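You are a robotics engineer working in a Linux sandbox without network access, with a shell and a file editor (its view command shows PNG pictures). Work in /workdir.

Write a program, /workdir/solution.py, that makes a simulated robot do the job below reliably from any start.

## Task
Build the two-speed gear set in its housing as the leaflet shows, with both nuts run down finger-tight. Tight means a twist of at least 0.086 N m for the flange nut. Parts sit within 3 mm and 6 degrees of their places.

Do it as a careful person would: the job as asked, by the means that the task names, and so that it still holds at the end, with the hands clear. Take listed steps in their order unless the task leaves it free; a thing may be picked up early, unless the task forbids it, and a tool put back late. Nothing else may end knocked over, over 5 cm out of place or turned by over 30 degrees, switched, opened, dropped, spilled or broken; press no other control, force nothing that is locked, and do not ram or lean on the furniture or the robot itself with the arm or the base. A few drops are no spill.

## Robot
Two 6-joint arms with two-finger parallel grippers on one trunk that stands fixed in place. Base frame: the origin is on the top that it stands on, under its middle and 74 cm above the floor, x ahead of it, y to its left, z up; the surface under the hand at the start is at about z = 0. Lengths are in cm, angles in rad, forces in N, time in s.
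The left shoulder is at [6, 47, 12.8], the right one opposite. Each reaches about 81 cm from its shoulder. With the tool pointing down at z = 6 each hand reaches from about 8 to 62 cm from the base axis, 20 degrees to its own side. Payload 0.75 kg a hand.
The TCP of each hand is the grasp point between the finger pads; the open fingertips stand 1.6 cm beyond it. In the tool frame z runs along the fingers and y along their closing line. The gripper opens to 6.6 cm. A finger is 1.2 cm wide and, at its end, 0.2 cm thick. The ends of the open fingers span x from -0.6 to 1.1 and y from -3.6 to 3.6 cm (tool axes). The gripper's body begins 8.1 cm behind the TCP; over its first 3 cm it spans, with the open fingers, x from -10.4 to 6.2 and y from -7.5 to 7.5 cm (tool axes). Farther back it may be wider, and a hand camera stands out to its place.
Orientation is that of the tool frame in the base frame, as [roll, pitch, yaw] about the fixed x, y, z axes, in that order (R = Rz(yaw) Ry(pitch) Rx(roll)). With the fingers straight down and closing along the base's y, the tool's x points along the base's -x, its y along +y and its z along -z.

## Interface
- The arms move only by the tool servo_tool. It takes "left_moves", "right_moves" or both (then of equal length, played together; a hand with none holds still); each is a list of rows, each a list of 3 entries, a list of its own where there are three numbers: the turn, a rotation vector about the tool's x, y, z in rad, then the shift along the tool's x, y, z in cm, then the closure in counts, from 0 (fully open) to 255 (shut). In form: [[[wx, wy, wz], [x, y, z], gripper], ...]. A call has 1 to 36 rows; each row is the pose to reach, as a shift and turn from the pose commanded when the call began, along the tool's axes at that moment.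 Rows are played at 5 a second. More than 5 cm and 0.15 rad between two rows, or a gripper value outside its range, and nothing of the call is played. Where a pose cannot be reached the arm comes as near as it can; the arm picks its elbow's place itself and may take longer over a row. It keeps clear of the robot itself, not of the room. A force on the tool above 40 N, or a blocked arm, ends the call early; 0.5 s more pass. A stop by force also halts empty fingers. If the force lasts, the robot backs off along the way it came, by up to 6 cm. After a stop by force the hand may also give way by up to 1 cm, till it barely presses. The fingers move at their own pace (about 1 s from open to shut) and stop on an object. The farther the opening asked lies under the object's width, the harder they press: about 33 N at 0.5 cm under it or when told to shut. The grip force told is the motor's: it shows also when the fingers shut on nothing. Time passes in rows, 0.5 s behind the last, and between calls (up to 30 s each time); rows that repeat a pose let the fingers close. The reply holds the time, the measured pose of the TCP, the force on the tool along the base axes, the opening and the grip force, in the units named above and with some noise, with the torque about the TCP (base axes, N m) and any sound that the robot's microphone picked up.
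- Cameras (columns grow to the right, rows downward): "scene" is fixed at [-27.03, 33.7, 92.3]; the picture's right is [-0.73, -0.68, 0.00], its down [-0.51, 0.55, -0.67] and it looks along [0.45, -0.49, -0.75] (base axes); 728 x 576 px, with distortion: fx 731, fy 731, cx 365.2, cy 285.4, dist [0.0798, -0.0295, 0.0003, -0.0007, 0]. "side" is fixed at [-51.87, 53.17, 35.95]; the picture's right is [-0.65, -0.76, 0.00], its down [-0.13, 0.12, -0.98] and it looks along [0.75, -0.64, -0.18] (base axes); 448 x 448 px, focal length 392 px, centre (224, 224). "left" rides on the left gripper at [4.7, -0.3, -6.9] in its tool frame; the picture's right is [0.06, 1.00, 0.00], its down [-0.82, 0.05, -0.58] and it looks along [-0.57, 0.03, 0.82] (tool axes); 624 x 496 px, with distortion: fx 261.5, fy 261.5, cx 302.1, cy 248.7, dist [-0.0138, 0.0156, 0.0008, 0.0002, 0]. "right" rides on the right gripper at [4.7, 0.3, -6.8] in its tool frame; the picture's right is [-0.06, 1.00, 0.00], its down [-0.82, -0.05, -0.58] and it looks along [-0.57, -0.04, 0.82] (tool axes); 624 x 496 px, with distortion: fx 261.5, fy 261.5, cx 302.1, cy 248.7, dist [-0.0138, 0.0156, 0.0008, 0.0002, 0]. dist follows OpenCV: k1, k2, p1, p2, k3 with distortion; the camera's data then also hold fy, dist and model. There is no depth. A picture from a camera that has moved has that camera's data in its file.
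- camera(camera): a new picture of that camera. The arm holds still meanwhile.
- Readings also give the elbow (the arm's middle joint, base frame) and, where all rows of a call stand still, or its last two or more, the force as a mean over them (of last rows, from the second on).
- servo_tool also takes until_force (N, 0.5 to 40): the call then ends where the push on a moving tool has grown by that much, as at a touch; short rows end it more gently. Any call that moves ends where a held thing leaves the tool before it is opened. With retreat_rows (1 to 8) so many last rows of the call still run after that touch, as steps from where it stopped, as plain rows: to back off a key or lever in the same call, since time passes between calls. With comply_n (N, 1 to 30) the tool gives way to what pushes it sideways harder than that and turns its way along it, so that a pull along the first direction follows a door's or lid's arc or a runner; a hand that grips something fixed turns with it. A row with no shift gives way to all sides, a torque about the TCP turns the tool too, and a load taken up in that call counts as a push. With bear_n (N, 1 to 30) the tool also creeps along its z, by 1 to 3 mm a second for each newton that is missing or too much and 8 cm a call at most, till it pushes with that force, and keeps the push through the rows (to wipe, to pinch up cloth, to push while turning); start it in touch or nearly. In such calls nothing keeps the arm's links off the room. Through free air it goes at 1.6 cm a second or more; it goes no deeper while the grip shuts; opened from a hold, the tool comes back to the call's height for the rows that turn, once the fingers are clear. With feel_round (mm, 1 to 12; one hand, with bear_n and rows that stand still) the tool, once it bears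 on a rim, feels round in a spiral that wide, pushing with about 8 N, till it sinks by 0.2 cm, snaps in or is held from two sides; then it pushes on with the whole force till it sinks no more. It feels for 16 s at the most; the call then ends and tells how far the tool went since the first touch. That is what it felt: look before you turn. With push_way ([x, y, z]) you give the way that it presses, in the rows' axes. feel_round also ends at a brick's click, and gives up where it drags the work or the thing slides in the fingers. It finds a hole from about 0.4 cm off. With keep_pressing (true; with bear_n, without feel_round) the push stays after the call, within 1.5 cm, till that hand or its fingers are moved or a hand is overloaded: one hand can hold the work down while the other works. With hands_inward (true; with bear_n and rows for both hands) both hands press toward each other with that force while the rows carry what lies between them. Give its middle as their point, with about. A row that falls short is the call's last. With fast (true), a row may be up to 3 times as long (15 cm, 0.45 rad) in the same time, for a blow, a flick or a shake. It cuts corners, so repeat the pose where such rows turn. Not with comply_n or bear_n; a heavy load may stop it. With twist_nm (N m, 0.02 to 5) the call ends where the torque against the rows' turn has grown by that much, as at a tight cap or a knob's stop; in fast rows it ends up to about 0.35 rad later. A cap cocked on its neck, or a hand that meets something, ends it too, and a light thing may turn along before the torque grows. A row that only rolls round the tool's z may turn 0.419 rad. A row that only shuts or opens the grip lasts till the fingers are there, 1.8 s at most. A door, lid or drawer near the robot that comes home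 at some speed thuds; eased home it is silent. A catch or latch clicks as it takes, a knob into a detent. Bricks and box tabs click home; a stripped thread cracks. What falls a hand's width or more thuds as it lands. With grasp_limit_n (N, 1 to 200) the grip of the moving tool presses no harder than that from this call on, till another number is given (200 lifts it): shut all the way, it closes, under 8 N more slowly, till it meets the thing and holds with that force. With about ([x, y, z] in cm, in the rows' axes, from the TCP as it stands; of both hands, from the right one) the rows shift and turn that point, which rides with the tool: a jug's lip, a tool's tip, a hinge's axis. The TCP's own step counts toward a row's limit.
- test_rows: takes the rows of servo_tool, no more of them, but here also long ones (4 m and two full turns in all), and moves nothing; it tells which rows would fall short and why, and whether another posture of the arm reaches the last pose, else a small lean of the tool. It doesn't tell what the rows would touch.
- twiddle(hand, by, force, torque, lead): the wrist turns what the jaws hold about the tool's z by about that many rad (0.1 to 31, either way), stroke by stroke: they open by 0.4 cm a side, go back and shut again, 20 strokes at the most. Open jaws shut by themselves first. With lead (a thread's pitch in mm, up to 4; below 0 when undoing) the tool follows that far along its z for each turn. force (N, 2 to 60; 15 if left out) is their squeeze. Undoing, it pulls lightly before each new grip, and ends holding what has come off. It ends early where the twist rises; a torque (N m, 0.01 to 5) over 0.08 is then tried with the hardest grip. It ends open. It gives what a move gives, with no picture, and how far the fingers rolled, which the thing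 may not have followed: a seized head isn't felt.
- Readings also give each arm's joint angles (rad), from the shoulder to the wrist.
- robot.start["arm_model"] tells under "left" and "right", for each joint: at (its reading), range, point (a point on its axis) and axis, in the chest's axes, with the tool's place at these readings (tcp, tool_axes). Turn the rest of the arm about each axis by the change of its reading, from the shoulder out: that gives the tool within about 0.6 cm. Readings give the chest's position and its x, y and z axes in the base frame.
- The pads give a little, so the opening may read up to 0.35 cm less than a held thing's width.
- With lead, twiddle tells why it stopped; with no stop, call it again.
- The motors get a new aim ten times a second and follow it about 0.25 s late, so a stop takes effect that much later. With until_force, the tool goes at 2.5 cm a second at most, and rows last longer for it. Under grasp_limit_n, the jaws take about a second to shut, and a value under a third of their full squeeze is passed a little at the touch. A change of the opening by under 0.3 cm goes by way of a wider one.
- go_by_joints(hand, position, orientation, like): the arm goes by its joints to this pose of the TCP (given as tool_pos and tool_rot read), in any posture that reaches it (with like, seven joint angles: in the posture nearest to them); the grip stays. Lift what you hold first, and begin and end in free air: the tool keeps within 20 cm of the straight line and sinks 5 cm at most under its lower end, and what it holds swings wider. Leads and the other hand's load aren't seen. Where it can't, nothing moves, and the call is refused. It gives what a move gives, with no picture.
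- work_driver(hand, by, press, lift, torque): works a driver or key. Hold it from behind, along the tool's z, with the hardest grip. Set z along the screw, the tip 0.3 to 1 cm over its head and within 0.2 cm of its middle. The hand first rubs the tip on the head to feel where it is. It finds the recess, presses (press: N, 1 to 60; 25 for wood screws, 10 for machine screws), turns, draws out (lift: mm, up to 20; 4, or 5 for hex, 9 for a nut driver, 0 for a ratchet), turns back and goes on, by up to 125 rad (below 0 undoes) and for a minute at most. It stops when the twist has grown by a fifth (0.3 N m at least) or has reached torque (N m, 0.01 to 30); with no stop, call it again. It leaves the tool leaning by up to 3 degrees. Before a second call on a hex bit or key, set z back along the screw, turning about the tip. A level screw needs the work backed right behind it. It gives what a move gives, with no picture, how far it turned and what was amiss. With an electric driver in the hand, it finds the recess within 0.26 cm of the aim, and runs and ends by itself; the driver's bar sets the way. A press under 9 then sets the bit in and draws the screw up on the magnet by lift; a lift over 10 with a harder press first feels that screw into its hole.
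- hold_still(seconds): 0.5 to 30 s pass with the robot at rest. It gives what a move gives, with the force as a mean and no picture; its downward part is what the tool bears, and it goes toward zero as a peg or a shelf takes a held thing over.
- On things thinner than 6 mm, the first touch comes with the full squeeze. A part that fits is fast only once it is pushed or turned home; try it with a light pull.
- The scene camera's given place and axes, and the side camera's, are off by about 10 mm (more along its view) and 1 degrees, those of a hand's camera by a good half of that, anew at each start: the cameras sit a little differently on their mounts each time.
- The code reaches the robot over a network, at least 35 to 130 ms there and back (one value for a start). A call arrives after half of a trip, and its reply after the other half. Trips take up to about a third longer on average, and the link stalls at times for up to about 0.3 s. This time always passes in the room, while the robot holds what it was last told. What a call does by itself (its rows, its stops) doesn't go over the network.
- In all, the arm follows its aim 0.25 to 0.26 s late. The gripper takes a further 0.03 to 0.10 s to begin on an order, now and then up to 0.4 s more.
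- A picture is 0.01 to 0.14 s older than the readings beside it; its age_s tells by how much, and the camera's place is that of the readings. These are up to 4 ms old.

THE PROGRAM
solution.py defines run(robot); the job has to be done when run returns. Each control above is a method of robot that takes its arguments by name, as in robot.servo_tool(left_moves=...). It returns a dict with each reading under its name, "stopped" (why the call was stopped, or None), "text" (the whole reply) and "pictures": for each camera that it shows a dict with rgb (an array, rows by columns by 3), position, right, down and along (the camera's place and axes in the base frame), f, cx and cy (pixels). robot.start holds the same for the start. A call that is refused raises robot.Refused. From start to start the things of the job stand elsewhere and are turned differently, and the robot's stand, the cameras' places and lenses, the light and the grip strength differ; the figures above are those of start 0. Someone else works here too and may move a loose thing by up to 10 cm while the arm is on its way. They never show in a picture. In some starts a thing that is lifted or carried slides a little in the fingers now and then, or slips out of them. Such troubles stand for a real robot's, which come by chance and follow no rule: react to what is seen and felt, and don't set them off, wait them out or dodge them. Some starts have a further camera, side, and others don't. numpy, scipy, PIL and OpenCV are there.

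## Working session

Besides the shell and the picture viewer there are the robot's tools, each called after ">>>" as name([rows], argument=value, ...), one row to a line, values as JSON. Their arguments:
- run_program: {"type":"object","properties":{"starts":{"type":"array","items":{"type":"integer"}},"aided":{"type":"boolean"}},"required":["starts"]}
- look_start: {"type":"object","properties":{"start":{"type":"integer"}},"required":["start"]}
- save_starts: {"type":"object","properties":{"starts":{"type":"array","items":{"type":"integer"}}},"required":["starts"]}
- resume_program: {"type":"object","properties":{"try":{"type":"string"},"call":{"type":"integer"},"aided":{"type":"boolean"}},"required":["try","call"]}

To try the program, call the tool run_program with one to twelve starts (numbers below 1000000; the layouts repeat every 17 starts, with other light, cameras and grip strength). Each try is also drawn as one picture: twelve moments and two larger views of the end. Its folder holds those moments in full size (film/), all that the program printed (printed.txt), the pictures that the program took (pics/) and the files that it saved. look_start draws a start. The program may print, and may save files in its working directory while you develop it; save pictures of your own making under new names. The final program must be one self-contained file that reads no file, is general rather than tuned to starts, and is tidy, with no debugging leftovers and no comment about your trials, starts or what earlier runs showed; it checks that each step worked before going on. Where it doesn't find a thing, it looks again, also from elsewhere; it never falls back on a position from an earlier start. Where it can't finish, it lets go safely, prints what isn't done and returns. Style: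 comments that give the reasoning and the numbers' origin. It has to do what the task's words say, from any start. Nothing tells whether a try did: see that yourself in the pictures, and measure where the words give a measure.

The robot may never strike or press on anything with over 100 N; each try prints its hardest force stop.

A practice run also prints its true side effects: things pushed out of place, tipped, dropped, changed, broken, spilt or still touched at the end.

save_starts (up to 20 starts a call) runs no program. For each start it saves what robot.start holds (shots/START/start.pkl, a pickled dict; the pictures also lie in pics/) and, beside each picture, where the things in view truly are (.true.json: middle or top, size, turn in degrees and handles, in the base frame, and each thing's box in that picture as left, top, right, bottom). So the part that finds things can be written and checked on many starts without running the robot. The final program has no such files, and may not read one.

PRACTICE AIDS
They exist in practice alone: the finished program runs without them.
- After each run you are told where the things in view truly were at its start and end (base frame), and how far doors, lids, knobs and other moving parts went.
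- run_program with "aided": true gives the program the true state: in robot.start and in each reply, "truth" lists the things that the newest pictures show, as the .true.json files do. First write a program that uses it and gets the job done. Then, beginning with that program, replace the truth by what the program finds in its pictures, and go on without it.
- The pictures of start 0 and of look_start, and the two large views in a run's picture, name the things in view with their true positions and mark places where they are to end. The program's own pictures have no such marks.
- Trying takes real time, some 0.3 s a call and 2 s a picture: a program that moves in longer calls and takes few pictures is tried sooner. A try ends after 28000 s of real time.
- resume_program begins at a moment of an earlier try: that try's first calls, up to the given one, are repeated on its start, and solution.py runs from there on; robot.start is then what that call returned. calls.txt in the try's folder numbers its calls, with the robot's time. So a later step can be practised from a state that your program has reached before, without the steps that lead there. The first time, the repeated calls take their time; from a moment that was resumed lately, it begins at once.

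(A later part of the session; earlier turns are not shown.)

```bash
cd /workdir && cat src/g_job.py
```

```text
# ---------------------------------------------------------------------------
# The job
# ---------------------------------------------------------------------------

# at: the axis in the housing; top: the height at which the part's foot first meets something;
# seat: the height at which its foot ends.
Step = namedtuple("Step", "shape at top seat")
SHAFT_TOP, PLATE_TOP = 10.2, 9.52
LEAFLET = [
    Step(BEARING, INPUT, DECK, 1.9),
    Step(BEARING, OUTPUT, DECK, 1.9),
    Step(INPUT_SHAFT, INPUT, 2.9, 2.0),
    Step(OUTPUT_SHAFT, OUTPUT, 2.9, 2.0),
    Step(SMALL_DRIVE, INPUT, SHAFT_TOP, 3.5),
    Step(LARGE_DRIVEN, OUTPUT, SHAFT_TOP, 3.5),
    Step(SLEEVE, INPUT, SHAFT_TOP, 4.9),
    Step(COLLAR, OUTPUT, SHAFT_TOP, 4.9),
    Step(FORK, RAIL_AT, BOSS_TOP, BOSS_TOP),
    Step(RAIL, RAIL_AT, BOSS_TOP + FORK.height, 3.4),
    Step(LARGE_DRIVE, INPUT, SHAFT_TOP, 6.9),
    Step(SMALL_DRIVEN, OUTPUT, SHAFT_TOP, 6.9),
    Step(PLATE, (0, 0), STUD_TOP, PILLAR_TOP),
    Step(BEARING, INPUT, SHAFT_TOP, 9.0),
    Step(BEARING, OUTPUT, SHAFT_TOP, 9.0),
    Step(NUT, STUDS[0], STUD_TOP, PLATE_TOP),
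    Step(NUT, STUDS[1], STUD_TOP, PLATE_TOP),
]
# A stroke on a nut is five of its six flats, as much as the wrist has; the lead is in cm a turn.
STROKE, LEAD = 5 * PI / 3, 0.15

# grasp: the tool in the part's frame; goal: the part's pose at the end.
Move = namedtuple("Move", "cost arm thing grasp goal")


def level(pose, height):
    return shift(z=height - pose[2, 3]) @ pose


def foot_height(shape, pose):
    """The highest point of a part's foot; a degree of tilt is put down to the measuring."""
    foot = shape.corners[shape.corners[:, 2] < 0.15] * [1, 1, 0]
    return max((carry(pose, foot)[:, 2] - 0.02 * norm(foot, axis=1)).max(), pose[2, 3])


def grasps(shape, pitch):
    """The tool in the part's frame, for each heading."""
    # Slanted fingers grip higher by as much as a corner of their tips dips.
    height = shape.grip_height + min(max(0.64 * pitch, -0.36 * pitch), 0.2)
    return hand_pose((0, 0, height), shape.headings, pitch) @ shift(-TIP_X * (shape is not NUT), 0, -TIP_Z)


class Job(Bench):
    def strain(self, arm, tools, thing, opening):
        """How ill each tool pose suits the arm; 100 or more where it cannot be."""
        hand = hand_points(opening)
        points, joints = carry(tools, hand), arm.joints_for(tools)
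        margin = np.minimum(arm.margin(tools), arm.margin(shift(z=1.5) @ tools))
        slant = np.arccos(np.clip(-tools[:, 2, 2], -1, 1))
        within = (margin >= 0) & ((points[..., 2] + 0.1 * hand[:, 2]).min(1) > 0)
        cost = (100 * ~within + 3 * np.maximum(0.3 - margin, 0) + 0.04 * joints[:, 5] ** 2
                + slant + 2 * slant ** 2)
        if within.any():
            points = points[within]
            room = self.room(points, thing, points[..., 2].min() + 0.3)
            # The leaflet leans back somewhere behind the parts, so the hand may not overhang them.
            behind = np.maximum(tools[within, 0, 3:] + 3.5, 44) + 0.6 * points[..., 2] - points[..., 0]
            cost[within] += (100 * (room < 0.05) + 0.4 / np.maximum(room, 0.05)
                             + 0.5 * np.maximum(1 - behind.min(1), 0))
        return cost

    def best_move(self, thing, goal, top, any_yaw=False):
        """The arm and the grasp that best suit both the part's place and its goal."""
        shape, moves = thing.shape, []
        count = len(shape.headings)
        turns = np.arange(count) - np.arange(count)[:, None]
        wrong_yaw = 0 if any_yaw else 1000 * (turns * shape.fold % count != 0)
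        pitches = [0, 0.15, -0.15, 0.3, -0.3, 0.45, -0.45, 0.6]
        if tilt_of(thing.pose) > 0.6:
            pitches += [-0.6, 0.78, -0.78, 0.92, -0.92, 1.05, PI / 2, 2.5, -2.4]
        if shape is NUT and (top == STUD_TOP or tilt_of(thing.pose) < 0.1):
            pitches = [0]
        for pitch, arm in itertools.product(pitches, self.arms):
            if tilt_of(goal) < 0.1 and any(move.cost < abs(pitch) + 2 * pitch ** 2 + 0.2 for move in moves):
                break
            grips = grasps(shape, pitch)
            pick = self.strain(arm, thing.pose @ grips, thing, min(shape.width + 1.6, FULL_OPEN))
            place = self.strain(arm, goal @ grips, thing, shape.width + 0.5)
            place += 100 * (arm.margin(shift(z=top + 0.5 - goal[2, 3]) @ goal @ grips) < 0)
            cost = pick[:, None] + place + wrong_yaw
            i, j = np.unravel_index(cost.argmin(), cost.shape)
            moves.append(Move(cost[i, j], arm, thing, grips[i],
                              goal @ about(Z, turns[i, j] * 2 * PI / count)))
        return min(moves, key=lambda move: move.cost)

    def sort_rack(self):
        """Tell which of the rack's three holes holds which shaft, and which the rail."""
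        rack = next(thing for thing in self.loose if thing.shape is RACK)
        arm = self.arms[int(rack.pose[1, 3] < 0)]
        heading = wrap(yaw_of(rack.pose), PI)
        point = carry(rack.pose, 4 * UP)
        arm.opening = FULL_OPEN
        self.travel(arm, arm.leaned(hand_pose(point, heading, 0.45) @ shift(-2, 0, -13), point))
        view = arm.look(self.things)
        rack.pose = view.hunt(RACK, rack.pose, doubt(0.5, 0.2, 0.01, 0.03), 3, 16).pose
        holes = [rack.pose @ shift(y=y) for y in (-5, 0, 5)]
        holes.sort(key=lambda hole: np.median(view.tints(carry(hole, np.outer(np.linspace(3, 7, 20), UP)))[:, 0]))
        holes[1:] = sorted(holes[1:], key=lambda hole: view.fit(
            RAIL, hole @ shift(z=0.4), doubt(0.03, 0.03, 0.01, 0.01)).share - view.fit(
            OUTPUT_SHAFT, hole @ shift(z=0.9), doubt(0.03, 0.03, 0.01, 0.01)).share)
        for shape, hole, foot in zip((INPUT_SHAFT, OUTPUT_SHAFT, RAIL), holes, (0.9, 0.9, 0.4)):
            self.loose.append(Thing(shape, hole @ shift(z=foot), rack))

    def examine(self, arm, thing, reach):
        """Measure a loose part from close by, and tell whether it is still there."""
        view = arm.look(self.things)
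        shape = thing.shape
        if thing.rack:
            rack = thing.rack
            fit = view.hunt(RACK, rack.pose, doubt(0.2, 0.2, 0.01, 0.01), 8, 10)
            if fit.share > 0.6:
                for other in [other for other in self.loose if other.rack] + [rack]:
                    other.pose = fit.pose @ inv(rack.pose) @ other.pose
            fits = [view.hunt(shape, thing.pose, doubt(0.1, 0.03, 0.01, 0.3, 0.5), 10, 6)]
        elif thing.stray:
            spread = lying_doubt(shape, thing.pose, 0.3, 0.2, 0.08, 0.08)
            fits = [view.hunt(shape, thing.pose, spread, 12, 16)]
        elif reach:
            view.things.remove(thing)
            plan = Plan(view, thing.pose[:3, 3], reach + shape.radius, shape.face, 0.125)
            fits = [fit for fit in self.candidates(arm, view, shape, plan)
                    if self.room(fit.pose[None, :3, 3], thing) > 0.5]
        else:
            fits = [view.hunt(shape, thing.pose, doubt(0.3, 0.08, 0.005, 0.03), 1, 12)]
        dbg("  examine", [(round(float(fit.share), 2), fit.count, between(thing.pose, fit.pose)) for fit in fits])
        if not fits:
            return False
        fit = min(fits, key=lambda fit: apart(fit.pose, thing.pose))
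        if fit.share < 0.45:
            return False
        # Of the poses that look alike, keep the one nearest to the old, for the grasp's sake.
        change = yaw_of(inv(thing.pose) @ fit.pose)
        thing.pose = fit.pose @ about(Z, (wrap(change, 2 * PI / shape.fold) if shape.fold else 0) - change)
        return True

    def pick(self, move):
        arm, thing, shape = move.arm, move.thing, move.thing.shape
        planned = thing.pose
        arm.opening = FULL_OPEN
        above = shift(z=4 + 0.5 * shape.radius) @ planned @ move.grasp @ shift(-1)
        self.travel(arm, arm.leaned(above, planned[:3, 3]))
        if not self.examine(arm, thing, 6):
            self.loose.remove(thing)
            self.lost_at = planned[:2, 3]
            raise Trouble(f"the {shape.name} is not where it was seen")
        if apart(thing.pose, planned) > 1.5:
            raise Trouble(f"the {shape.name} has moved")
        arm.opening = min(shape.width + 1.6, FULL_OPEN)
        tool = thing.pose @ move.grasp
        arm.move(shift(z=shape.height - shape.grip_height + 0.8) @ tool, tool, pace=2.5, rest=1)
        if not self.examine(arm, thing, 0):
            raise Trouble(f"the {shape.name} is not between the fingers")
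        for _ in range(3):
            off = between(arm.tool, thing.pose @ move.grasp)
            dbg("  grasp off", off * [10, 10, 10, 1e3, 1e3, 1e3])
            if (abs(off[:3]) < [0.2, 0.25, 0.13]).all():
                break
            arm.move(thing.pose @ move.grasp)
        arm.grip(0)
        arm.hold = inv(arm.tool) @ thing.pose
        dbg("  gripped", arm.width, between(inv(move.grasp), arm.hold) * [10, 10, 10, 1e3, 1e3, 1e3])
        arm.hold[1, 3] -= carry(arm.hold, shape.grip_height * UP)[1]
        self.loose.remove(thing)
        arm.held = thing
        arm.check_hold()
        arm.move(shift(z=2.2) @ arm.tool, pace=0.7)
        arm.check_hold()

    def watch(self, arm, learn=False):
        """Measure the hand against the housing, and the held part against the hand."""
        view = self.sight(arm, learn)
        shape = arm.held.shape
        # Between the pads a part can slide two ways, and swing about the closing line.
        slides = restate(shift(-TIP_X, 0, 0.4 - TIP_Z) @ arm.hold) * [1, 0, 1, 0, 0.6, 0]
        fits = []
        for size, tries, reach in (0.08, 6, 8), (0.4, 40, 24):
            spread = size ** 2 * slides @ slides.T + doubt(0.04, 0.02, 0.01, 0.5 * size, shape.grip_height)
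            fits.append(view.hunt(shape, arm.tool @ arm.hold, spread, tries, reach))
            dbg("  held", fits[-1].share, fits[-1].count, between(arm.tool @ arm.hold, fits[-1].pose) * [10, 10, 10, 1e3, 1e3, 1e3], arm.width, truth_off(fits[-1].pose, shape))
            if fits[0].share > 0.72 and tilt_of(inv(arm.tool @ arm.hold) @ fits[0].pose) < 0.03:
                break
        fit = fits[-1] if credit(fits[-1]) > credit(fits[0]) + 0.06 else fits[0]
        if credit(fit) > 0.35 and fit.count > 30:
            arm.hold = inv(arm.tool) @ fit.pose
        return foot_height(shape, arm.tool @ arm.hold)

    def felt(self, arm, played):
        """After a move with a part in the fingers: the height that its foot has reached."""
        arm.check_hold()
        if not played:
            raise Trouble(f"the {arm.side} arm was stopped with the {arm.held.shape.name}")
        return (arm.tool @ arm.hold)[2, 3]

    def bring(self, arm, *poses, **how):
        """Move the held part through poses."""
        played = arm.move(*[pose @ inv(arm.hold) for pose in poses], **how)
        dbg("  bring", poses[-1][2, 3], between(poses[-1], arm.tool @ arm.hold) * [10, 10, 10, 1e3, 1e3, 1e3], arm.width)
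        return self.felt(arm, played)

    def wiggle(self, arm, pose, twist):
        """Press the held part toward pose, lightly at first, while it circles and turns."""
        part = np.linspace(0, 1, 24)
        ways = 0.28 * np.sin(PI * part ** 0.7) * np.exp(6j * PI * part)
        played = arm.follow([pose @ shift(way.real, way.imag, 0.35 * (1 - t)) @ about(Z, twist * np.sin(2 * PI * t))
                             @ inv(arm.hold) for t, way in zip(part, ways)], touching=True)
        dbg("  wiggle", pose[2, 3], between(pose, arm.tool @ arm.hold) * [10, 10, 10, 1e3, 1e3, 1e3], arm.width)
        return self.felt(arm, played)

    def goal(self, task):
        """A part's pose in the gear set, turned to suit the hexagon or the teeth that it meets."""
        goal = self.housing.pose @ shift(*task.at, task.seat)
        if task.shape in GEARS:
            keyed = [thing for thing in self.built if thing.shape.fold == 6][-1]
            yaw, teeth = yaw_of(inv(goal) @ keyed.pose), len(task.shape.headings)
            if task.at == OUTPUT:
                yaw = (PI - (SMALL[0] + LARGE[0] - teeth) * yaw) / teeth
            return goal @ about(Z, yaw)
        if task.shape is FORK:
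            return goal @ about(Z, np.arctan2(*np.subtract(RAIL_AT, OUTPUT)[::-1]))
        if task.shape is RAIL:
            goal[:2, 3] = (goal[:2, 3] + self.built[-1].pose[:2, 3]) / 2
        return goal

    def release(self, arm, goal):
        """Let go of the part, rise, and see that it has stayed on its seat."""
        thing, shape = arm.held, arm.held.shape
        pose = goal @ about(Z, yaw_of(inv(goal) @ arm.tool @ arm.hold))
        arm.grip(shape.width + 0.8)
        arm.held, thing.pose, thing.rack = None, pose, None
        self.built.append(thing)
        arm.move(shift(z=shape.height - shape.grip_height + 1.5) @ arm.tool, pace=1.5, rest=1)
        view = self.sight(arm)
        spread = doubt(0.1, 0.2, 0.06 if shape is BEARING else 0.02, 0.3 if shape is INPUT_SHAFT else 0.05)
        fit = view.hunt(shape, pose, spread, 10, 6)
        dbg("  seated", fit.share, fit.count, between(goal, fit.pose) * [10, 10, 10, 1e3, 1e3, 1e3], truth_off(fit.pose, shape))
        dbg("  TRUTH", truth_near(goal, 3, shape.name))
        if credit(fit) < 0.45:
            return
        if foot_height(shape, fit.pose) > goal[2, 3] + (0.27 if shape is BEARING else 0.5):
            thing.pose, thing.stray = fit.pose, True
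            self.loose.append(self.built.pop())
            raise Trouble(f"the {shape.name} is not on its seat")
        thing.pose = fit.pose if shape is FORK else goal @ about(Z, yaw_of(inv(goal) @ fit.pose))

    def hover(self, arm, pose):
        """Carry the held part to just over a pose, and measure it there."""
        above = shift(z=1.5) @ pose
        self.travel(arm, arm.leaned(above @ inv(arm.hold), above[:3, 3]))
        arm.check_hold()
        self.watch(arm, learn=True)
        self.bring(arm, shift(z=0.8) @ pose, shift(z=0.3) @ pose, pace=1.0, rest=1)
        self.watch(arm)

    def insert(self, arm, goal, task):
        """Lower the held part to its seat in short steps, working it past whatever holds it up."""
        pitch = 2 * PI / task.shape.fold if task.shape in GEARS else 0
        self.hover(arm, level(goal, task.top))
        pose, height, deepest, misses = goal, task.top + 0.3, task.seat - 0.3, 0
        for _ in range(40):
            home = task.seat + 0.36 + 0.06 * min(misses, 3)
            aim = max(height - 0.85, deepest)
            height = stuck = self.bring(arm, level(pose, aim), pace=0.4, touching=True)
            if task.seat + 0.15 < height < aim + 0.27:
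                continue
            if stuck < home and (stuck := self.watch(arm)) < home:
                return goal
            self.wiggle(arm, level(pose, max(height - 0.5, deepest)), 0.02 + pitch / 8)
            height = self.watch(arm)
            if height < home:
                return goal
            if height > stuck - 0.2:
                misses += 1
                if misses > 10:
                    break
                if pitch and height < task.top - 0.8:
                    turns = goal @ about(Z, pitch * np.array([0.382, -0.618]))
                    goal = turns[self.strain(arm, turns @ inv(arm.hold), None, arm.width).argmin()]
                aside = 0.07 * np.sqrt(misses - 1) * np.exp(2.4j * misses)
                height += 0.3
                lifted, pose = level(pose, height), shift(aside.real, aside.imag) @ goal
                self.bring(arm, lifted, level(pose, height), pace=1.0, touching=True)
        raise Trouble(f"the {task.shape.name} does not go in")

    def hook(self, arm, goal, task):
        """Lay the fork's blade on the rail's boss, and slide its prongs into the groove."""
        for lift in (-0.1, 0.05, -0.25, 0.2):
            self.hover(arm, goal @ shift(2.2))
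            self.bring(arm, goal @ shift(2.2, 0, lift), goal @ shift(-0.1, 0, lift), pace=0.3, touching=True)
            self.watch(arm)
            if apart(arm.tool @ arm.hold, goal) < 0.25:
                return goal
            self.bring(arm, goal @ shift(2.2, 0, lift), pace=0.5, touching=True)
        raise Trouble("the shift fork does not go into the groove")

    def screw(self, arm, goal, task):
        """Run the held nut down, stroke by stroke, till the wrist feels it tight on the plate."""
        def wound_up(pose):
            return pose @ about(Z, arm.joints_for(pose @ inv(arm.hold))[5] + STROKE / 2)

        pose = wound_up(level(goal, task.top))
        self.hover(arm, pose)
        self.bring(arm, shift(z=-0.35) @ pose, pace=0.4, touching=True)
        idle = []
        for _ in range(14):
            start, slow = arm.joints[5], pose[2, 3] < task.seat + 0.2
            if arm.roll(STROKE, 0.15 if slow else 0.35, twist_nm=0.13):
                idle.append(arm.twist)
            else:
                arm.roll(0.12, 0.03)
            twist = arm.twist - np.median(idle or 0)
            dbg("  stroke", arm.joints[5] - start, "twist", arm.twist, twist, arm.width, truth_near(goal, 3, "nut"))
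            arm.hold = inv(grasps(NUT, 0)[0])
            pose = (level(goal, pose[2, 3] - LEAD * (arm.joints[5] - start) / (2 * PI))
                    @ about(Z, yaw_of(inv(goal) @ arm.tool @ arm.hold)))
            if twist > 0.13 and pose[2, 3] < task.seat + 0.15:
                return goal
            arm.grip(NUT.width + 1)
            pose = pose @ about(Z, PI / 3 * round((arm.joints[5] + STROKE / 2) / (PI / 3) - 0.25))
            arm.move(pose @ inv(arm.hold), pace=8, rest=1)
            thing, arm.held = arm.held, None
            fit = self.sight(arm).hunt(NUT, pose, doubt(0.05, 0.2, 0.02, 0.1), 3, 6)
            dbg("  nut", fit.share, fit.pose[2, 3], between(pose, fit.pose) * [10, 10, 10, 1e3, 1e3, 1e3])
            arm.held, pose = thing, level(pose, fit.pose[2, 3])
            arm.grip(0)
            arm.check_hold()
        raise Trouble("the flange nut does not come tight")

    def put_down(self, arm, pose):
        """Set the held part on the table, or back into the rack."""
        thing, shape = arm.held, arm.held.shape
        if thing.rack:
            self.insert(arm, pose, Step(shape, None, RACK.height, pose[2, 3]))
        else:
            self.travel(arm, shift(z=1.5) @ pose @ inv(arm.hold))
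            self.bring(arm, shift(z=-0.4) @ pose, pace=0.5, touching=True)
        thing.pose, arm.held = level(arm.tool @ arm.hold, pose[2, 3]), None
        thing.stray = tilt_of(pose) > 0.1
        self.loose.append(thing)
        arm.grip(min(shape.width + 1.6, FULL_OPEN))
        arm.move(shift(z=shape.height - shape.grip_height + 1) @ arm.tool, pace=1.5)

    def draw_out(self, arm, task):
        """Lift the held part slowly off whatever it has been put on or in."""
        pose = arm.tool @ arm.hold
        if apart(pose, self.goal(task)) < 1 and pose[2, 3] < task.top + 0.5:
            self.bring(arm, level(pose, task.top + 0.8), pace=0.5, touching=True)

    def free_spots(self, thing):
        """Poses in which a part can lie, with room round it for the fingers."""
        shape = thing.shape
        spots = np.array([shift(x, y) @ about(Z, yaw) @ rest
                          for rest in shape.rests if tilt_of(rest) < tilt_of(thing.pose) + 0.6 or rest is shape.rests[0]
                          for x in range(14, 43, 4) for y in range(-32, 33, 4)
                          for yaw in (range(6) if shape.fold == 1 or tilt_of(rest) else [0])])
        corners = carry(spots, shape.corners[::5])
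        spots = spots[(self.room(corners, thing) > 2.3) & (corners[..., 0].max(1) < 44)]
        return spots[np.linspace(0, len(spots) - 1, min(len(spots), 60)).astype(int)]

    def relay(self, thing, goal, top):
        """Put a part down where, or so that, one grasp can take it from there to its goal."""
        place, relays = thing.pose, []
        for spot in self.free_spots(thing):
            first = self.best_move(thing, spot, spot[2, 3] + 1)
            if first.cost < 100:
                thing.pose = first.goal
                rest = min(self.best_move(thing, goal, top, True).cost, 100 + 10 * tilt_of(spot))
                relays.append(first._replace(cost=first.cost + rest))
                thing.pose = place
        if not relays:
            raise Trouble(f"no hand gets at the {thing.shape.name}")
        first = min(relays, key=lambda move: move.cost)
        dbg("RELAY", first.cost, first.arm.side, first.goal[:2, 3], tilt_of(first.goal), tilt_of(first.grasp @ DOWN))
        self.pick(first)
        thing.rack = None
        self.put_down(first.arm, first.goal)

    def fetch(self, task):
        """Pick up a part for the step; one that has fallen goes first, for it may be in the way."""
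        self.search([task.shape])
        goal, any_yaw = self.goal(task), task.shape in (INPUT_SHAFT, NUT)
        things = [thing for thing in self.loose if thing.shape is task.shape]
        things = [thing for thing in things if thing.stray] or things
        for _ in range(4):
            move = min((self.best_move(thing, goal, task.top, any_yaw) for thing in things),
                       key=lambda move: move.cost)
            if move.cost < 100:
                dbg("STEP", task.shape.name, move.arm.side, move.cost, "pitch", tilt_of(move.grasp @ DOWN), "place", np.degrees(yaw_of(move.goal @ move.grasp @ DOWN)))
                self.pick(move)
                self.draw_out(move.arm, task)
                return move
            self.relay(move.thing, goal, task.top)
        raise Trouble(f"the {task.shape.name} cannot be brought to its place")

    def empty_hands(self, task):
        """After trouble: put down what is still held, or note where it was lost."""
        for arm in [arm for arm in self.arms if arm.held]:
            thing, pose = arm.held, arm.tool @ arm.hold
            threaded = thing.shape is NUT and apart(pose, self.goal(task)) < 0.5 and pose[2, 3] < task.top - 0.2
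            if arm.holds() and not threaded:
                self.draw_out(arm, task)
                spots = thing.pose @ about(Z, thing.shape.headings) if thing.rack else self.free_spots(thing)
                self.put_down(arm, spots[self.strain(arm, spots @ inv(arm.hold), None, arm.width + 1.6).argmin()])
                continue
            arm.held = None
            arm.grip(min(thing.shape.width + 1.6, FULL_OPEN))
            # A loss is told late, so the part lies some way back toward where it came from.
            back = thing.pose[:2, 3] - pose[:2, 3]
            self.lost_at = pose[:2, 3] + unit(back) * min(norm(back), 8)
            if thing.rack and norm(back) < 20:
                self.loose.append(thing)

    def do(self, task):
        """One step of the leaflet; whatever goes wrong, it starts over with empty hands."""
        fit_in = {FORK: self.hook, NUT: self.screw}.get(task.shape, self.insert)
        for tries_left in range(6, -1, -1):
            try:
                self.empty_hands(task)
                move = self.fetch(task)
                return self.release(move.arm, fit_in(move.arm, move.goal, task))
            except Trouble as trouble:
                dbg("TROUBLE", trouble, truth_near(np.eye(4), 200, task.shape.name))
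                if not tries_left:
                    raise


def run(robot):
    job = Job(robot)
    job.calibrate()
    job.search(ON_TABLE)
    job.sort_rack()
    for k, task in enumerate(LEAFLET):
        save(job, k)
        job.do(task)
    save(job, 17)
    for arm in job.arms:
        job.fly(arm, job.parking(arm))
```

```bash
cd /workdir && cat dev/hook.py dev/lib.py dev/show.py build.py; cat lg sm; ls dev runs; sed -n 26,34p src/f_bench.py
```

```text
# ---- development hooks (not part of the final file) ----
import pickle as _pk, time as _time, traceback as _tb, sys as _sys, io as _io, os as _os, glob as _glob
np.set_printoptions(precision=2,suppress=True,linewidth=190)
_SH={k:v for k,v in list(globals().items()) if isinstance(v,Shape)}
_CL={k:v for k,v in list(globals().items()) if isinstance(v,type) and v.__module__==Shape.__module__}
_NM={id(v):k for k,v in {**_SH,**_CL}.items()}
class _P(_pk.Pickler):
    def persistent_id(s,o): return 'robot' if isinstance(o,_Log) else 'view' if isinstance(o,View) else _NM.get(id(o))
class _U(_pk.Unpickler):
    def persistent_load(s,k): return _L if k=='robot' else None if k=='view' else globals()[k]
_L=None
def _stack(): 
    f=_sys._getframe(2); o=[]
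    while f and f.f_code.co_name not in('run',):
        if not f.f_code.co_name.startswith(('_','<')): o.append(f.f_code.co_name)
        f=f.f_back
    return o[::-1]
def _rec(kind,**k):
    if _L: _pk.dump(dict(k,kind=kind,call=_L.n,t=_L.t,stack=_stack()),_L.f); _L.f.flush()
def dbg(*a):
    if _L: print('[%d %.0fs]'%(_L.n,_L.t),*[round(float(x),3) if isinstance(x,(float,np.floating)) else x for x in a],file=_L.txt,flush=True)
class _Log:
    def __init__(s,robot):
        s.r=robot; s.start=robot.start; s.Refused=robot.Refused; s.f=open('rec.pkl','wb'); s.txt=open('dbg.txt','w'); s.n=0; s.t=0; s.truth=None; _os.makedirs('im',exist_ok=True)
    def __getattr__(s,n):
        def _f(**k):
            r=getattr(s.r,n)(**k); s.n+=1; s.t=r.get('time_s',s.t); q=dict(r); q['pictures']={}
            if r.get('truth'): s.truth=r['truth']
            for c,p in r.get('pictures',{}).items():
                p['id']='%d_%s'%(s.n,c); cv2.imwrite('im/%s.png'%p['id'],p['rgb'][...,::-1]); q['pictures'][c]=dict(p,rgb=None)
            _rec('call',name=n,args=k,reply=q)
            if n!='camera':
                x=[l for l in r['text'].split('\n') if l.strip() and not l.startswith(('left_','right_','chest','time_s')) and 'joints allow' not in l]
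                if r['stopped'] or x: dbg('   >>',n,x or r['stopped'])
            return r
        return _f
def _wrap(cls,name,after):
    f=getattr(cls,name)
    def _g(s,*a,**k):
        r=f(s,*a,**k); after(s,r,*a,**k); return r
    setattr(cls,name,_g)
def _v(s,r,p,things=()): s.id=p.get('id'); s.covers=[]
_wrap(View,'__init__',_v)
_wrap(View,'cover',lambda s,r,c,margin=4: s.covers.append((carry(inv(s.pose),c),margin)))
def _fit(s,r,shape,pose,spread,reaches=(5,3,2,1.5),expected=None,**k):
    _rec('fit',view=s.id,cam=s.pose,shape=_NM.get(id(shape)),pose=pose,spread=spread,reaches=reaches,expected=expected,fit=tuple(r),things=[(_NM.get(id(t.shape)),t.pose) for t in s.things],covers=list(s.covers))
_wrap(View,'fit',_fit)
def _look(s,v,*a,**k): _rec('look',view=v.id,cam=v.pose,side=s.side,joints=s.joints,tool=s.tool,covers=list(v.covers),width=s.width)
_wrap(Arm,'look',_look)
def _play(s,r,aims,**k): _rec('play',side=s.side,aim=aims[-1],n=len(aims),joints=s.joints,tool=s.tool,ok=r)
_wrap(Arm,'play',_play)
def save(o,name='end'):
    with open('state_%s.pkl'%name,'wb') as f: _P(f).dump(o)
    dbg('STATE',name)
def load(run,name):
    with open(_glob.glob('/workdir/runs/%s*/state_%s.pkl'%(run,name))[0],'rb') as f: return _U(f).load()
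_run=run
def run(robot):
    global _L
    _L=_Log(robot); t=_time.time()
    try: (globals().get('dev_run') or _run)(_L)
    except Exception as e: m=' > '.join('%s:%d'%(f.name,f.lineno) for f in _tb.extract_tb(e.__traceback__))+' '+repr(e); print(m); dbg('EXC',m)
    print('calls',_L.n,'sim',_L.t,'real',round(_time.time()-t),'cpu',round(_time.process_time()))
def truth_near(goal,r=1.5,name=''):
    return ['%s %s z%s tilt%s yaw%s'%(t['name'],t['centre'][:2],t['foot_top_z'],t['tilt'],t['yaw']) for t in (_L.truth or []) if norm(np.array(t['centre'][:2])-goal[:2,3])<r and name in t['name']]
def resume(robot,run,k):
    job=load(run,k)
    for arm in job.arms: arm.view=View(robot.camera(camera=arm.side)['pictures'][arm.side])
    return job
def truth_off(pose,shape):
    c=carry(pose,{'shift fork':[-2.3,0,1.2],'bearing plate':[0,-1.15,.5]}.get(shape.name,[0,0,{'shaft':8.2,' rail':6.8}.get(shape.name[-5:],round(shape.height+.01,1))/2]))
    T=[t for t in (_L.truth or []) if shape.name in t['name']]
    if not T: return ''
    t=min(T,key=lambda t:norm(c-t['centre']))
    return 'ERR %s tilt%s yaw%.0f'%(np.round((c-t['centre'])*10,1),t['tilt'],wrap(np.degrees(yaw_of(pose))-t['yaw'],360/shape.fold) if shape.fold else 0)
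import glob,os,sys,pickle,json,time
for _f in sorted(glob.glob('/workdir/src/*.py')): exec(compile(open(_f).read(),_f,'exec'))
from mont import mont
np.set_printoptions(precision=3,suppress=True,linewidth=190)
NAMES={id(v):k for k,v in list(globals().items()) if isinstance(v,Shape)}
_vi=View.__init__
def _init(s,p,things=()):
    _vi(s,p,things); s.rgb=p['rgb']
View.__init__=_init
def start(s): return pickle.load(open(f'/workdir/shots/{s}/start.pkl','rb'))
def draw(v,items,k=2,crop=None,text=None,gamma=1,mask=True,at=None):
    im=cv2.LUT(np.ascontiguousarray(v.rgb[...,::-1]),(255*(np.arange(256)/255)**gamma).astype('u1'))
    if mask: im[cv2.morphologyEx(v.free,cv2.MORPH_GRADIENT,np.ones((2,2),'u1'))>0]=(255,120,0)
    im=cv2.resize(im,None,fx=k,fy=k,interpolation=cv2.INTER_CUBIC)
    for (shape,M),col in zip(items,itertools.cycle([(0,255,0),(0,0,255),(255,0,255),(0,255,255)])):
        P,W=v.edges(shape,M)
        for p in v.pixels(carry(M,P)): cv2.circle(im,tuple(np.rint(((p+.5)*k-.5)*16).astype(int)),14,col,-1,cv2.LINE_AA,4)
    if crop:
        s,M=items[0]; c=v.pixels(carry(M,s.points.mean(0)))*k if at is None else np.array(at)*k
        im=cv2.getRectSubPix(im,(crop,crop) if np.isscalar(crop) else crop,tuple(np.clip(np.rint(c),0,[im.shape[1]-2,im.shape[0]-2])+.5))
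    if text: cv2.putText(im,text,(3,14),0,.45,(0,0,0),3); cv2.putText(im,text,(3,14),0,.45,(255,255,255),1)
    return im
exec(open('/workdir/dev/hook.py').read()); np.set_printoptions(precision=3,suppress=True,linewidth=190)
class Run:
    def __init__(s,name):
        s.dir=(glob.glob(f'/workdir/runs/{name}') or glob.glob(f'/workdir/runs/{name}*'))[0]; s.name=os.path.basename(s.dir); s.E=[]; f=open(s.dir+'/rec.pkl','rb')
        while True:
            try: s.E.append(pickle.load(f))
            except Exception: break
        s.pics={p['id']:p for e in s.of('call') for p in e['reply']['pictures'].values()}
    def of(s,kind): return [e for e in s.E if e['kind']==kind]
    def view(s,e):
        v=View(dict(s.pics[e['view']],rgb=cv2.imread(f"{s.dir}/im/{e['view']}.png")[...,::-1]),[Thing(globals()[n],p) for n,p in e.get('things',()) if n]); v.pose=e['cam']
        for c,m in e['covers']: v.cover(carry(v.pose,c),m)
        return v
    def state(s,name='end'):
        with open(f'{s.dir}/state_{name}.pkl','rb') as f: return _U(f).load()
def runs(pat): return [Run(os.path.basename(d)) for d in sorted(glob.glob(f'/workdir/runs/{pat}*')) if os.path.exists(d+'/rec.pkl')]
from truth import layout
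TN={'ball bearing':'BEARING','input shaft':'INPUT_SHAFT','output shaft':'OUTPUT_SHAFT','small drive gear':'SMALL_DRIVE','large driven gear':'LARGE_DRIVEN','large drive gear':'LARGE_DRIVE','small driven gear':'SMALL_DRIVEN','grooved shift collar':'COLLAR','spacer sleeve':'SLEEVE','shift fork':'FORK','bearing plate':'PLATE','flange nut':'NUT','shift rail':'RAIL'}
def truepose(t):
    n=TN[t['name']]; M=shift(*t['centre'][:2],t['foot_top_z'][0])@about(Z,np.radians(t['yaw']))
    return n,M@{'FORK':shift(2.3),'PLATE':shift(0,1.15)}.get(n,np.eye(4))
def truelayout(R):
    T=[truepose(t) for t in layout(int(R.name.split('start')[1])%17)]
    return T+[('RACK',shift(*M[:2,3])) for n,M in T if n=='OUTPUT_SHAFT']
def calviews(R,b):
    for e in R.of('look'):
        a=[a for a in b.arms if a.side==e['side']][0]; tool=a.true_tool(e['joints'],a.trim)
        v=R.view(dict(e,cam=tool@a.mount,covers=[])); v.things=[b.housing]
        for side,backs in itertools.product((-1,1),((0,1.5),(1.5,3),(3,7))): v.cover(carry(tool,finger_corners(e['width'],side,backs)))
        yield v
# show.py run k crop id id ... : the last fits of each picture
import sys; sys.path.insert(0,'/workdir/dev')
exec(open('/workdir/dev/lib.py').read())
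R=Run(sys.argv[1]); k=float(sys.argv[2]); crop=eval(sys.argv[3]); ims=[]
for a in sys.argv[4:]:
    raw=a.endswith('r'); a=a.rstrip('r')
    n=[p for p in R.pics if p.startswith(a+'_')][0]
    F=[e for e in R.of('fit') if e['view']==n]; best={}
    for e in F:
        key=(e['shape'],tuple(np.round(e['fit'][0][:2,3]/3)))
        if key not in best or e['fit'][1]>best[key]['fit'][1]: best[key]=e
    im=cv2.imread(f'{R.dir}/im/{n}.png'); im=cv2.LUT(im,(255*(np.arange(256)/255)**float(os.environ.get('G',1))).astype('u1')); im=cv2.resize(im,None,fx=k,fy=k,interpolation=cv2.INTER_CUBIC)
    for e,col in zip([] if raw else best.values(),itertools.cycle([(0,255,0),(255,0,255),(0,255,255),(0,0,255)])):
        v=R.view(dict(e,covers=e['covers'] if e['shape']=='HOUSING' else e['covers'][:6])); M=e['fit'][0]
        if not e['shape']: continue
        P,W=v.edges(globals()[e['shape']],M)
        for p in v.pixels(carry(M,P)): cv2.circle(im,tuple(np.rint(((p+.5)*k-.5)*16).astype(int)),14,col,-1,cv2.LINE_AA,4)
    if crop:
        x0,y0,x1,y1=(int(c*k) for c in crop); im=im[y0:y1,x0:x1].copy()
    cv2.putText(im,n,(3,14),0,.45,(0,0,0),3); cv2.putText(im,n,(3,14),0,.45,(255,255,255),1); ims.append(im)
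mont(ims,min(len(ims),int(os.environ.get('C',2))),'/workdir/v/a.png')
import sys,glob,re
src=''.join(open(f).read() for f in sorted(glob.glob('/workdir/src/*.py')))
if 'final' in sys.argv:
    src=''.join(l for l in src.splitlines(True) if not re.match(r'\s*(dbg|save)\(',l))
    src=src.rstrip()+'\n'
else:
    src+='\n'+open('/workdir/dev/hook.py').read()+''.join(open(f).read() for f in sys.argv[1:])
compile(src,'solution.py','exec'); open('/workdir/solution.py','w').write(src)
#!/bin/bash
cat /workdir/runs/$1*/dbg.txt | python3 -c "
import sys,re
for l in sys.stdin:
    l=re.sub(r'\[([-\d. e+]+)\]',lambda m:'['+' '.join('%.1f'%float(x) for x in m.group(1).split())+']',l)
    print(re.sub(' +',' ',l.rstrip()).replace('array','')[:${W:-200}])"
#!/usr/bin/env python3
# compact per-step summary of a run
import sys,re,glob
for pat in sys.argv[1:]:
  for d in sorted(glob.glob(f'/workdir/runs/{pat}*')):
    print('==',d.split('/')[-1]); out=''
    for l in open(d+'/dbg.txt'):
        m=re.match(r'\[(\d+) (\d+)s\] +(\S+) ?(.*)',l)
        if not m: continue
        n,t,k,r=m.groups(); num=lambda s:[float(x) for x in re.findall(r'-?\d+\.?\d*(?:e[-+]\d+)?',s)]; v=num(r)
        if k=='STATE': print(out); out=f'#{r}@{n},{t}s'
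        elif k=='STEP': out+=' '+re.sub(r' \d.*','',r).replace(' left','/L').replace(' right','/R').replace(' ','_')+' c%.1f p%.2f h%.0f'%tuple(v[-3:])
        elif k=='examine': out+=' e%s'%(('%.2f'%v[0])[1:] if v else '-')
        elif k=='held': out+=' H%s'%('%.2f'%v[0])[1:]+('(%.0f,%.0f,%.0f|%.0f,%.0f,%.0f)'%tuple(v[2:8]) if max(map(abs,v[2:5]))>1.5 or max(map(abs,v[5:8]))>30 else '')
        elif k=='sight' and v[0]<.75: out+=' s%.2f'%v[0]
        elif k=='bring' and (v[3]>2.7 or abs(v[1])+abs(v[2])>4): out+=' b%.2f'%(v[0]+v[3]/10)
        elif k=='wiggle': out+=' W%.2f'%(v[0]+v[3]/10)
        elif k=='seated': out+=' S%s(%.1f,%.1f,%.1f|%.0f,%.0f)'%(('%.2f'%v[0])[1:],*v[2:7])
        elif k=='stroke': out+=' t%.1f/%.2f'%(v[0],v[2])
        elif k=='nut': out+=' z%.2f'%v[1]
        elif k=='TROUBLE': out+=f' !!{n} '+r.split(' [')[0]+';'
        elif k in('EXC','>>') or k.isupper() and k!='TRUTH': out+=f' <{n} {k} {r[:130]}>'
    print(out)
dev:
__pycache__
ba.py
ba1.pkl
ba2.py
ba3.py
base.py
bias.py
cal0.py
calls.py
det.pkl
det.py
det2.pkl
det2.py
fing.pkl
hmodel.py
hook.py
kin.py
lag.py
lib.py
mont.py
old_a.py
old_b.py
plan.py
pred.pkl
show.py
sub.py
truth.py
vis0.py

runs:
002_start0
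003_start1
004_start22
004_start5
005_start6
006_start6
007_start6
008_start5
009_start0
009_start1
010_start12
010_start13
010_start14
010_start2
010_start4
010_start8
011_start15
011_start9
012_start15
013_start15
014_start15
015_start15
016_start15
017_start15
018_start15
019_start15
020_start15
021_start0
021_start15
022_start15
023_start15
024_start0
024_start1
024_start2
024_start3
025_start0
025_start1
025_start2
025_start3
026_start34
026_start36
026_start39
026_start41
    """How much of the ground round a shape has the table's hue."""
    _, red, blue = (ground_tints(view, shape, pose, 0.1 + 0.15 * shape.radius) - table_tint).T
    return np.mean((abs(red + blue) < 0.07) & (abs(red - blue) < 0.18))


def from_above(shape, rest):
    """The edges that a part lying that way shows from above, as a flat shape; and its pose in it."""
    if tilt_of(rest) == 0:
        return shape, rest
```

```bash
cd /workdir && W=260 ./lg 026_start34 | sed -n '/STATE 6/,$p' | head -70; C=2 python dev/show.py 026_start34 1.5 0 176r 185r 196r 207r
```

```text
[165 286s] STATE 6
[165 286s] STEP spacer sleeve right 0.67 pitch 0.0 place 104.954
[165 286s] fly right [34.7 -42.3 7.0] room 1.527 z 13.7 2
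[167 291s] examine [(0.77, 120, ([ 0.17, -0.04, -0.07, -0. , 0.01, -0. ]))]
[169 294s] examine [(0.67, 121, ([-0.03, 0.01, 0.11, 0. , -0.01, -0. ]))]
[169 294s] grasp off [1.4 -0.5 -1.9 1.4 -6.1 2.3]
[170 295s] grasp off [1.6 -0.3 -0.3 0.6 4.4 0.2]
[171 296s] gripped 2.1 [-1.8 -0.5 0.2 -1.1 5.2 2.8]
[172 298s] fly right [31.6 -7.5 14.3] room 1.518 z 14.579 2
[173 300s] >> servo_tool ['stopped in row 9 (right hand): the held thing left the tool; the commanded pose is now the measured one']
[173 300s] TROUBLE the right arm was stopped on its way ['spacer sleeve [34.4, -45.7] z[-0.1, 2.3] tilt90 yaw-157.0']
[174 302s] fly right [34.5 -42.5 15.5] room 5.0 z 14.771 2
[176 303s] strays [(0.57, 123, ([ 42.51, -38.49, 1.21]), 0.11), (0.53, 123, ([ 44.84, -40.87, 1.92]), 1.45), (0.52, 67, ([ 43.57, -41.2 , 2.21]), 2.3)]
[176 303s] STEP spacer sleeve right 0.796 pitch 0.0 place 104.954
[176 303s] fly right [43.5 -37.6 8.3] room 3.421 z 16.059 2
[178 310s] examine [(0.54, 121, ([ 0.48, 0.19, 0.85, -0.04, 0.03, 0. ]))]
[180 312s] examine [(0.59, 120, ([-0.14, 0.11, 0.17, 0.16, -0.08, 0. ]))]
[180 312s] grasp off [6.2 -1.1 -3.0 -99.4 -151.6 3.9]
[181 314s] grasp off [-0.3 0.8 0.6 -0.6 -0.8 7.7]
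[182 315s] gripped 0.0 [0.2 0.8 -0.7 -0.8 -1.2 -7.6]
[182 315s] TROUBLE the spacer sleeve is not in the fingers ['spacer sleeve [34.4, -45.7] z[-0.1, 2.3] tilt90 yaw-157.0']
[183 316s] fly right [43.7 -37.9 15.5] room 3.391 z 5.694 2
[185 318s] strays [(0.66, 105, ([ 44.1 , -37.8 , 0.22]), 0.06), (0.65, 94, ([ 43.83, -41.35, -0.1 ]), 0.05), (0.65, 110, ([ 44.11, -41.57, 0.45]), 0.14)]
[185 318s] STEP spacer sleeve right 0.737 pitch 0.0 place 104.954
[185 318s] fly right [45.0 -37.1 7.4] room 3.438 z 15.372 2
[187 325s] examine [(0.63, 98, ([-0.23, -0.42, -0.17, -0.15, 0.07, -0. ]))]
[189 328s] examine [(0.66, 93, ([-0.1 , 0.08, -0.37, -0.02, 0.01, 0. ]))]
[189 328s] grasp off [0.7 2.5 9.0 11.0 20.9 3.7]
[190 329s] grasp off [0.5 2.0 9.2 -7.0 19.2 6.2]
[191 330s] grasp off [1.7 2.4 9.1 -3.8 15.2 -0.1]
[193 332s] gripped 0.0 [-2.2 -1.8 -7.1 -8.3 14.0 0.5]
[193 332s] TROUBLE the spacer sleeve is not in the fingers ['spacer sleeve [34.4, -45.7] z[-0.1, 2.3] tilt90 yaw-157.0']
[194 333s] fly right [44.6 -38.0 15.5] room 2.956 z 5.663 2
[196 335s] strays [(0.64, 106, ([ 43.23, -40.39, 0.41]), 0.07), (0.64, 105, ([ 43.27, -37.14, 0.02]), 0.25), (0.64, 96, ([ 43.3 , -40.64, -0.16]), 0.02)]
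[196 335s] STEP spacer sleeve right 0.77 pitch 0.0 place 104.954
[196 335s] fly right [44.0 -39.2 7.5] room 3.435 z 14.758 2
[198 342s] examine [(0.67, 100, ([ 0.39, -0.69, -0.68, -0.03, 0.01, 0. ]))]
[200 344s] examine [(0.59, 98, ([-0.13, -0.19, -0.44, -0.12, -0.01, -0. ]))]
[200 344s] grasp off [-0.3 3.3 9.7 62.2 104.9 -6.3]
[201 346s] grasp off [-0.2 3.1 11.0 -17.8 16.7 4.7]
[202 347s] grasp off [-0.3 3.2 11.1 -21.3 13.2 0.2]
[204 349s] gripped 0.0 [-2.6 -1.1 -10.2 -1.3 24.9 -4.0]
[204 349s] TROUBLE the spacer sleeve is not in the fingers ['spacer sleeve [34.4, -45.7] z[-0.1, 2.3] tilt90 yaw-157.0']
[205 350s] fly right [44.3 -41.2 15.5] room 2.906 z 5.665 2
[207 353s] strays [(0.68, 109, ([ 42.98, -36.22, 0.06]), 0.16), (0.67, 106, ([ 43.28, -36.17, -0.04]), 0.21), (0.67, 109, ([ 43.09, -40.23, 0.47]), 0.18)]
[207 353s] STEP spacer sleeve right 0.939 pitch 0.15 place 104.954
[207 353s] fly right [43.0 -35.2 7.3] room 3.238 z 14.196 2
[209 361s] examine [(0.77, 104, ([0.05, 0. , 0.7 , 0.1 , 0.08, 0. ]))]
[211 363s] examine [(0.53, 100, ([ 0.02, 0.09, -0.07, 0.26, -0.06, -0. ]))]
[211 363s] grasp off [5.4 -0.2 -1.8 67.8 -255.7 8.5]
[212 365s] grasp off [0.4 -0.1 -0.9 1.6 -2.1 -0.1]
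[213 366s] gripped 0.0 [-1.5 1.4 1.5 3.7 5.3 -0.6]
[213 366s] TROUBLE the spacer sleeve is not in the fingers ['spacer sleeve [34.4, -45.7] z[-0.1, 2.3] tilt90 yaw-157.0']
[214 367s] fly right [43.9 -36.0 15.5] room 2.85 z 5.588 2
[216 370s] strays [(0.66, 101, ([ 43.22, -37.2 , -0.09]), 0.09), (0.65, 98, ([ 43.72, -37.44, 0.43]), 0.27), (0.62, 99, ([ 43.65, -41.3 , 0.46]), 0.22)]
[216 370s] STEP spacer sleeve right 0.787 pitch 0.0 place 104.954
[216 370s] fly right [43.9 -36.0 6.9] room 3.429 z 14.707 2
[218 377s] examine [(0.6, 99, ([ 0.06, -0.63, -0.24, -0.05, 0.02, -0. ]))]
[220 380s] examine [(0.61, 96, ([ 0.25, -0.4 , 0.07, -0.09, -0.12, 0. ]))]
[220 380s] grasp off [2.2 -0.7 5.8 154.3 8.4 2.3]
[221 381s] grasp off [3.2 0.4 8.6 -2.4 11.8 2.4]
[222 382s] grasp off [3.3 0.6 8.7 -8.8 12.1 0.3]
[224 385s] gripped 0.0 [-3.0 -3.9 -5.4 -5.7 15.3 1.9]
[224 385s] TROUBLE the spacer sleeve is not in the fingers ['spacer sleeve [34.4, -45.7] z[-0.1, 2.3] tilt90 yaw-157.0']
[225 386s] fly right [44.4 -38.0 15.5] room 2.568 z 5.646 2
[227 389s] strays [(0.64, 97, ([ 43.78, -41.3 , -0.04]), 0.16), (0.64, 95, ([ 43.49, -41.2 , 0.19]), 0.09), (0.63, 120, ([ 43.49, -37.8 , 1.59]), 0.22)]
[227 389s] STEP spacer sleeve right 2.868 pitch 0.15 place 89.954
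[227 389s] fly right [43.8 -40.0 7.2] room 3.543 z 14.569 2
[229 396s] examine [(0.62, 96, ([ 0.03, -1. , -0.18, -0.05, 0.01, -0. ]))]
[231 398s] examine [(0.51, 98, ([-0.08, -0.64, 0.21, -0.03, -0.05, 0. ]))]
```

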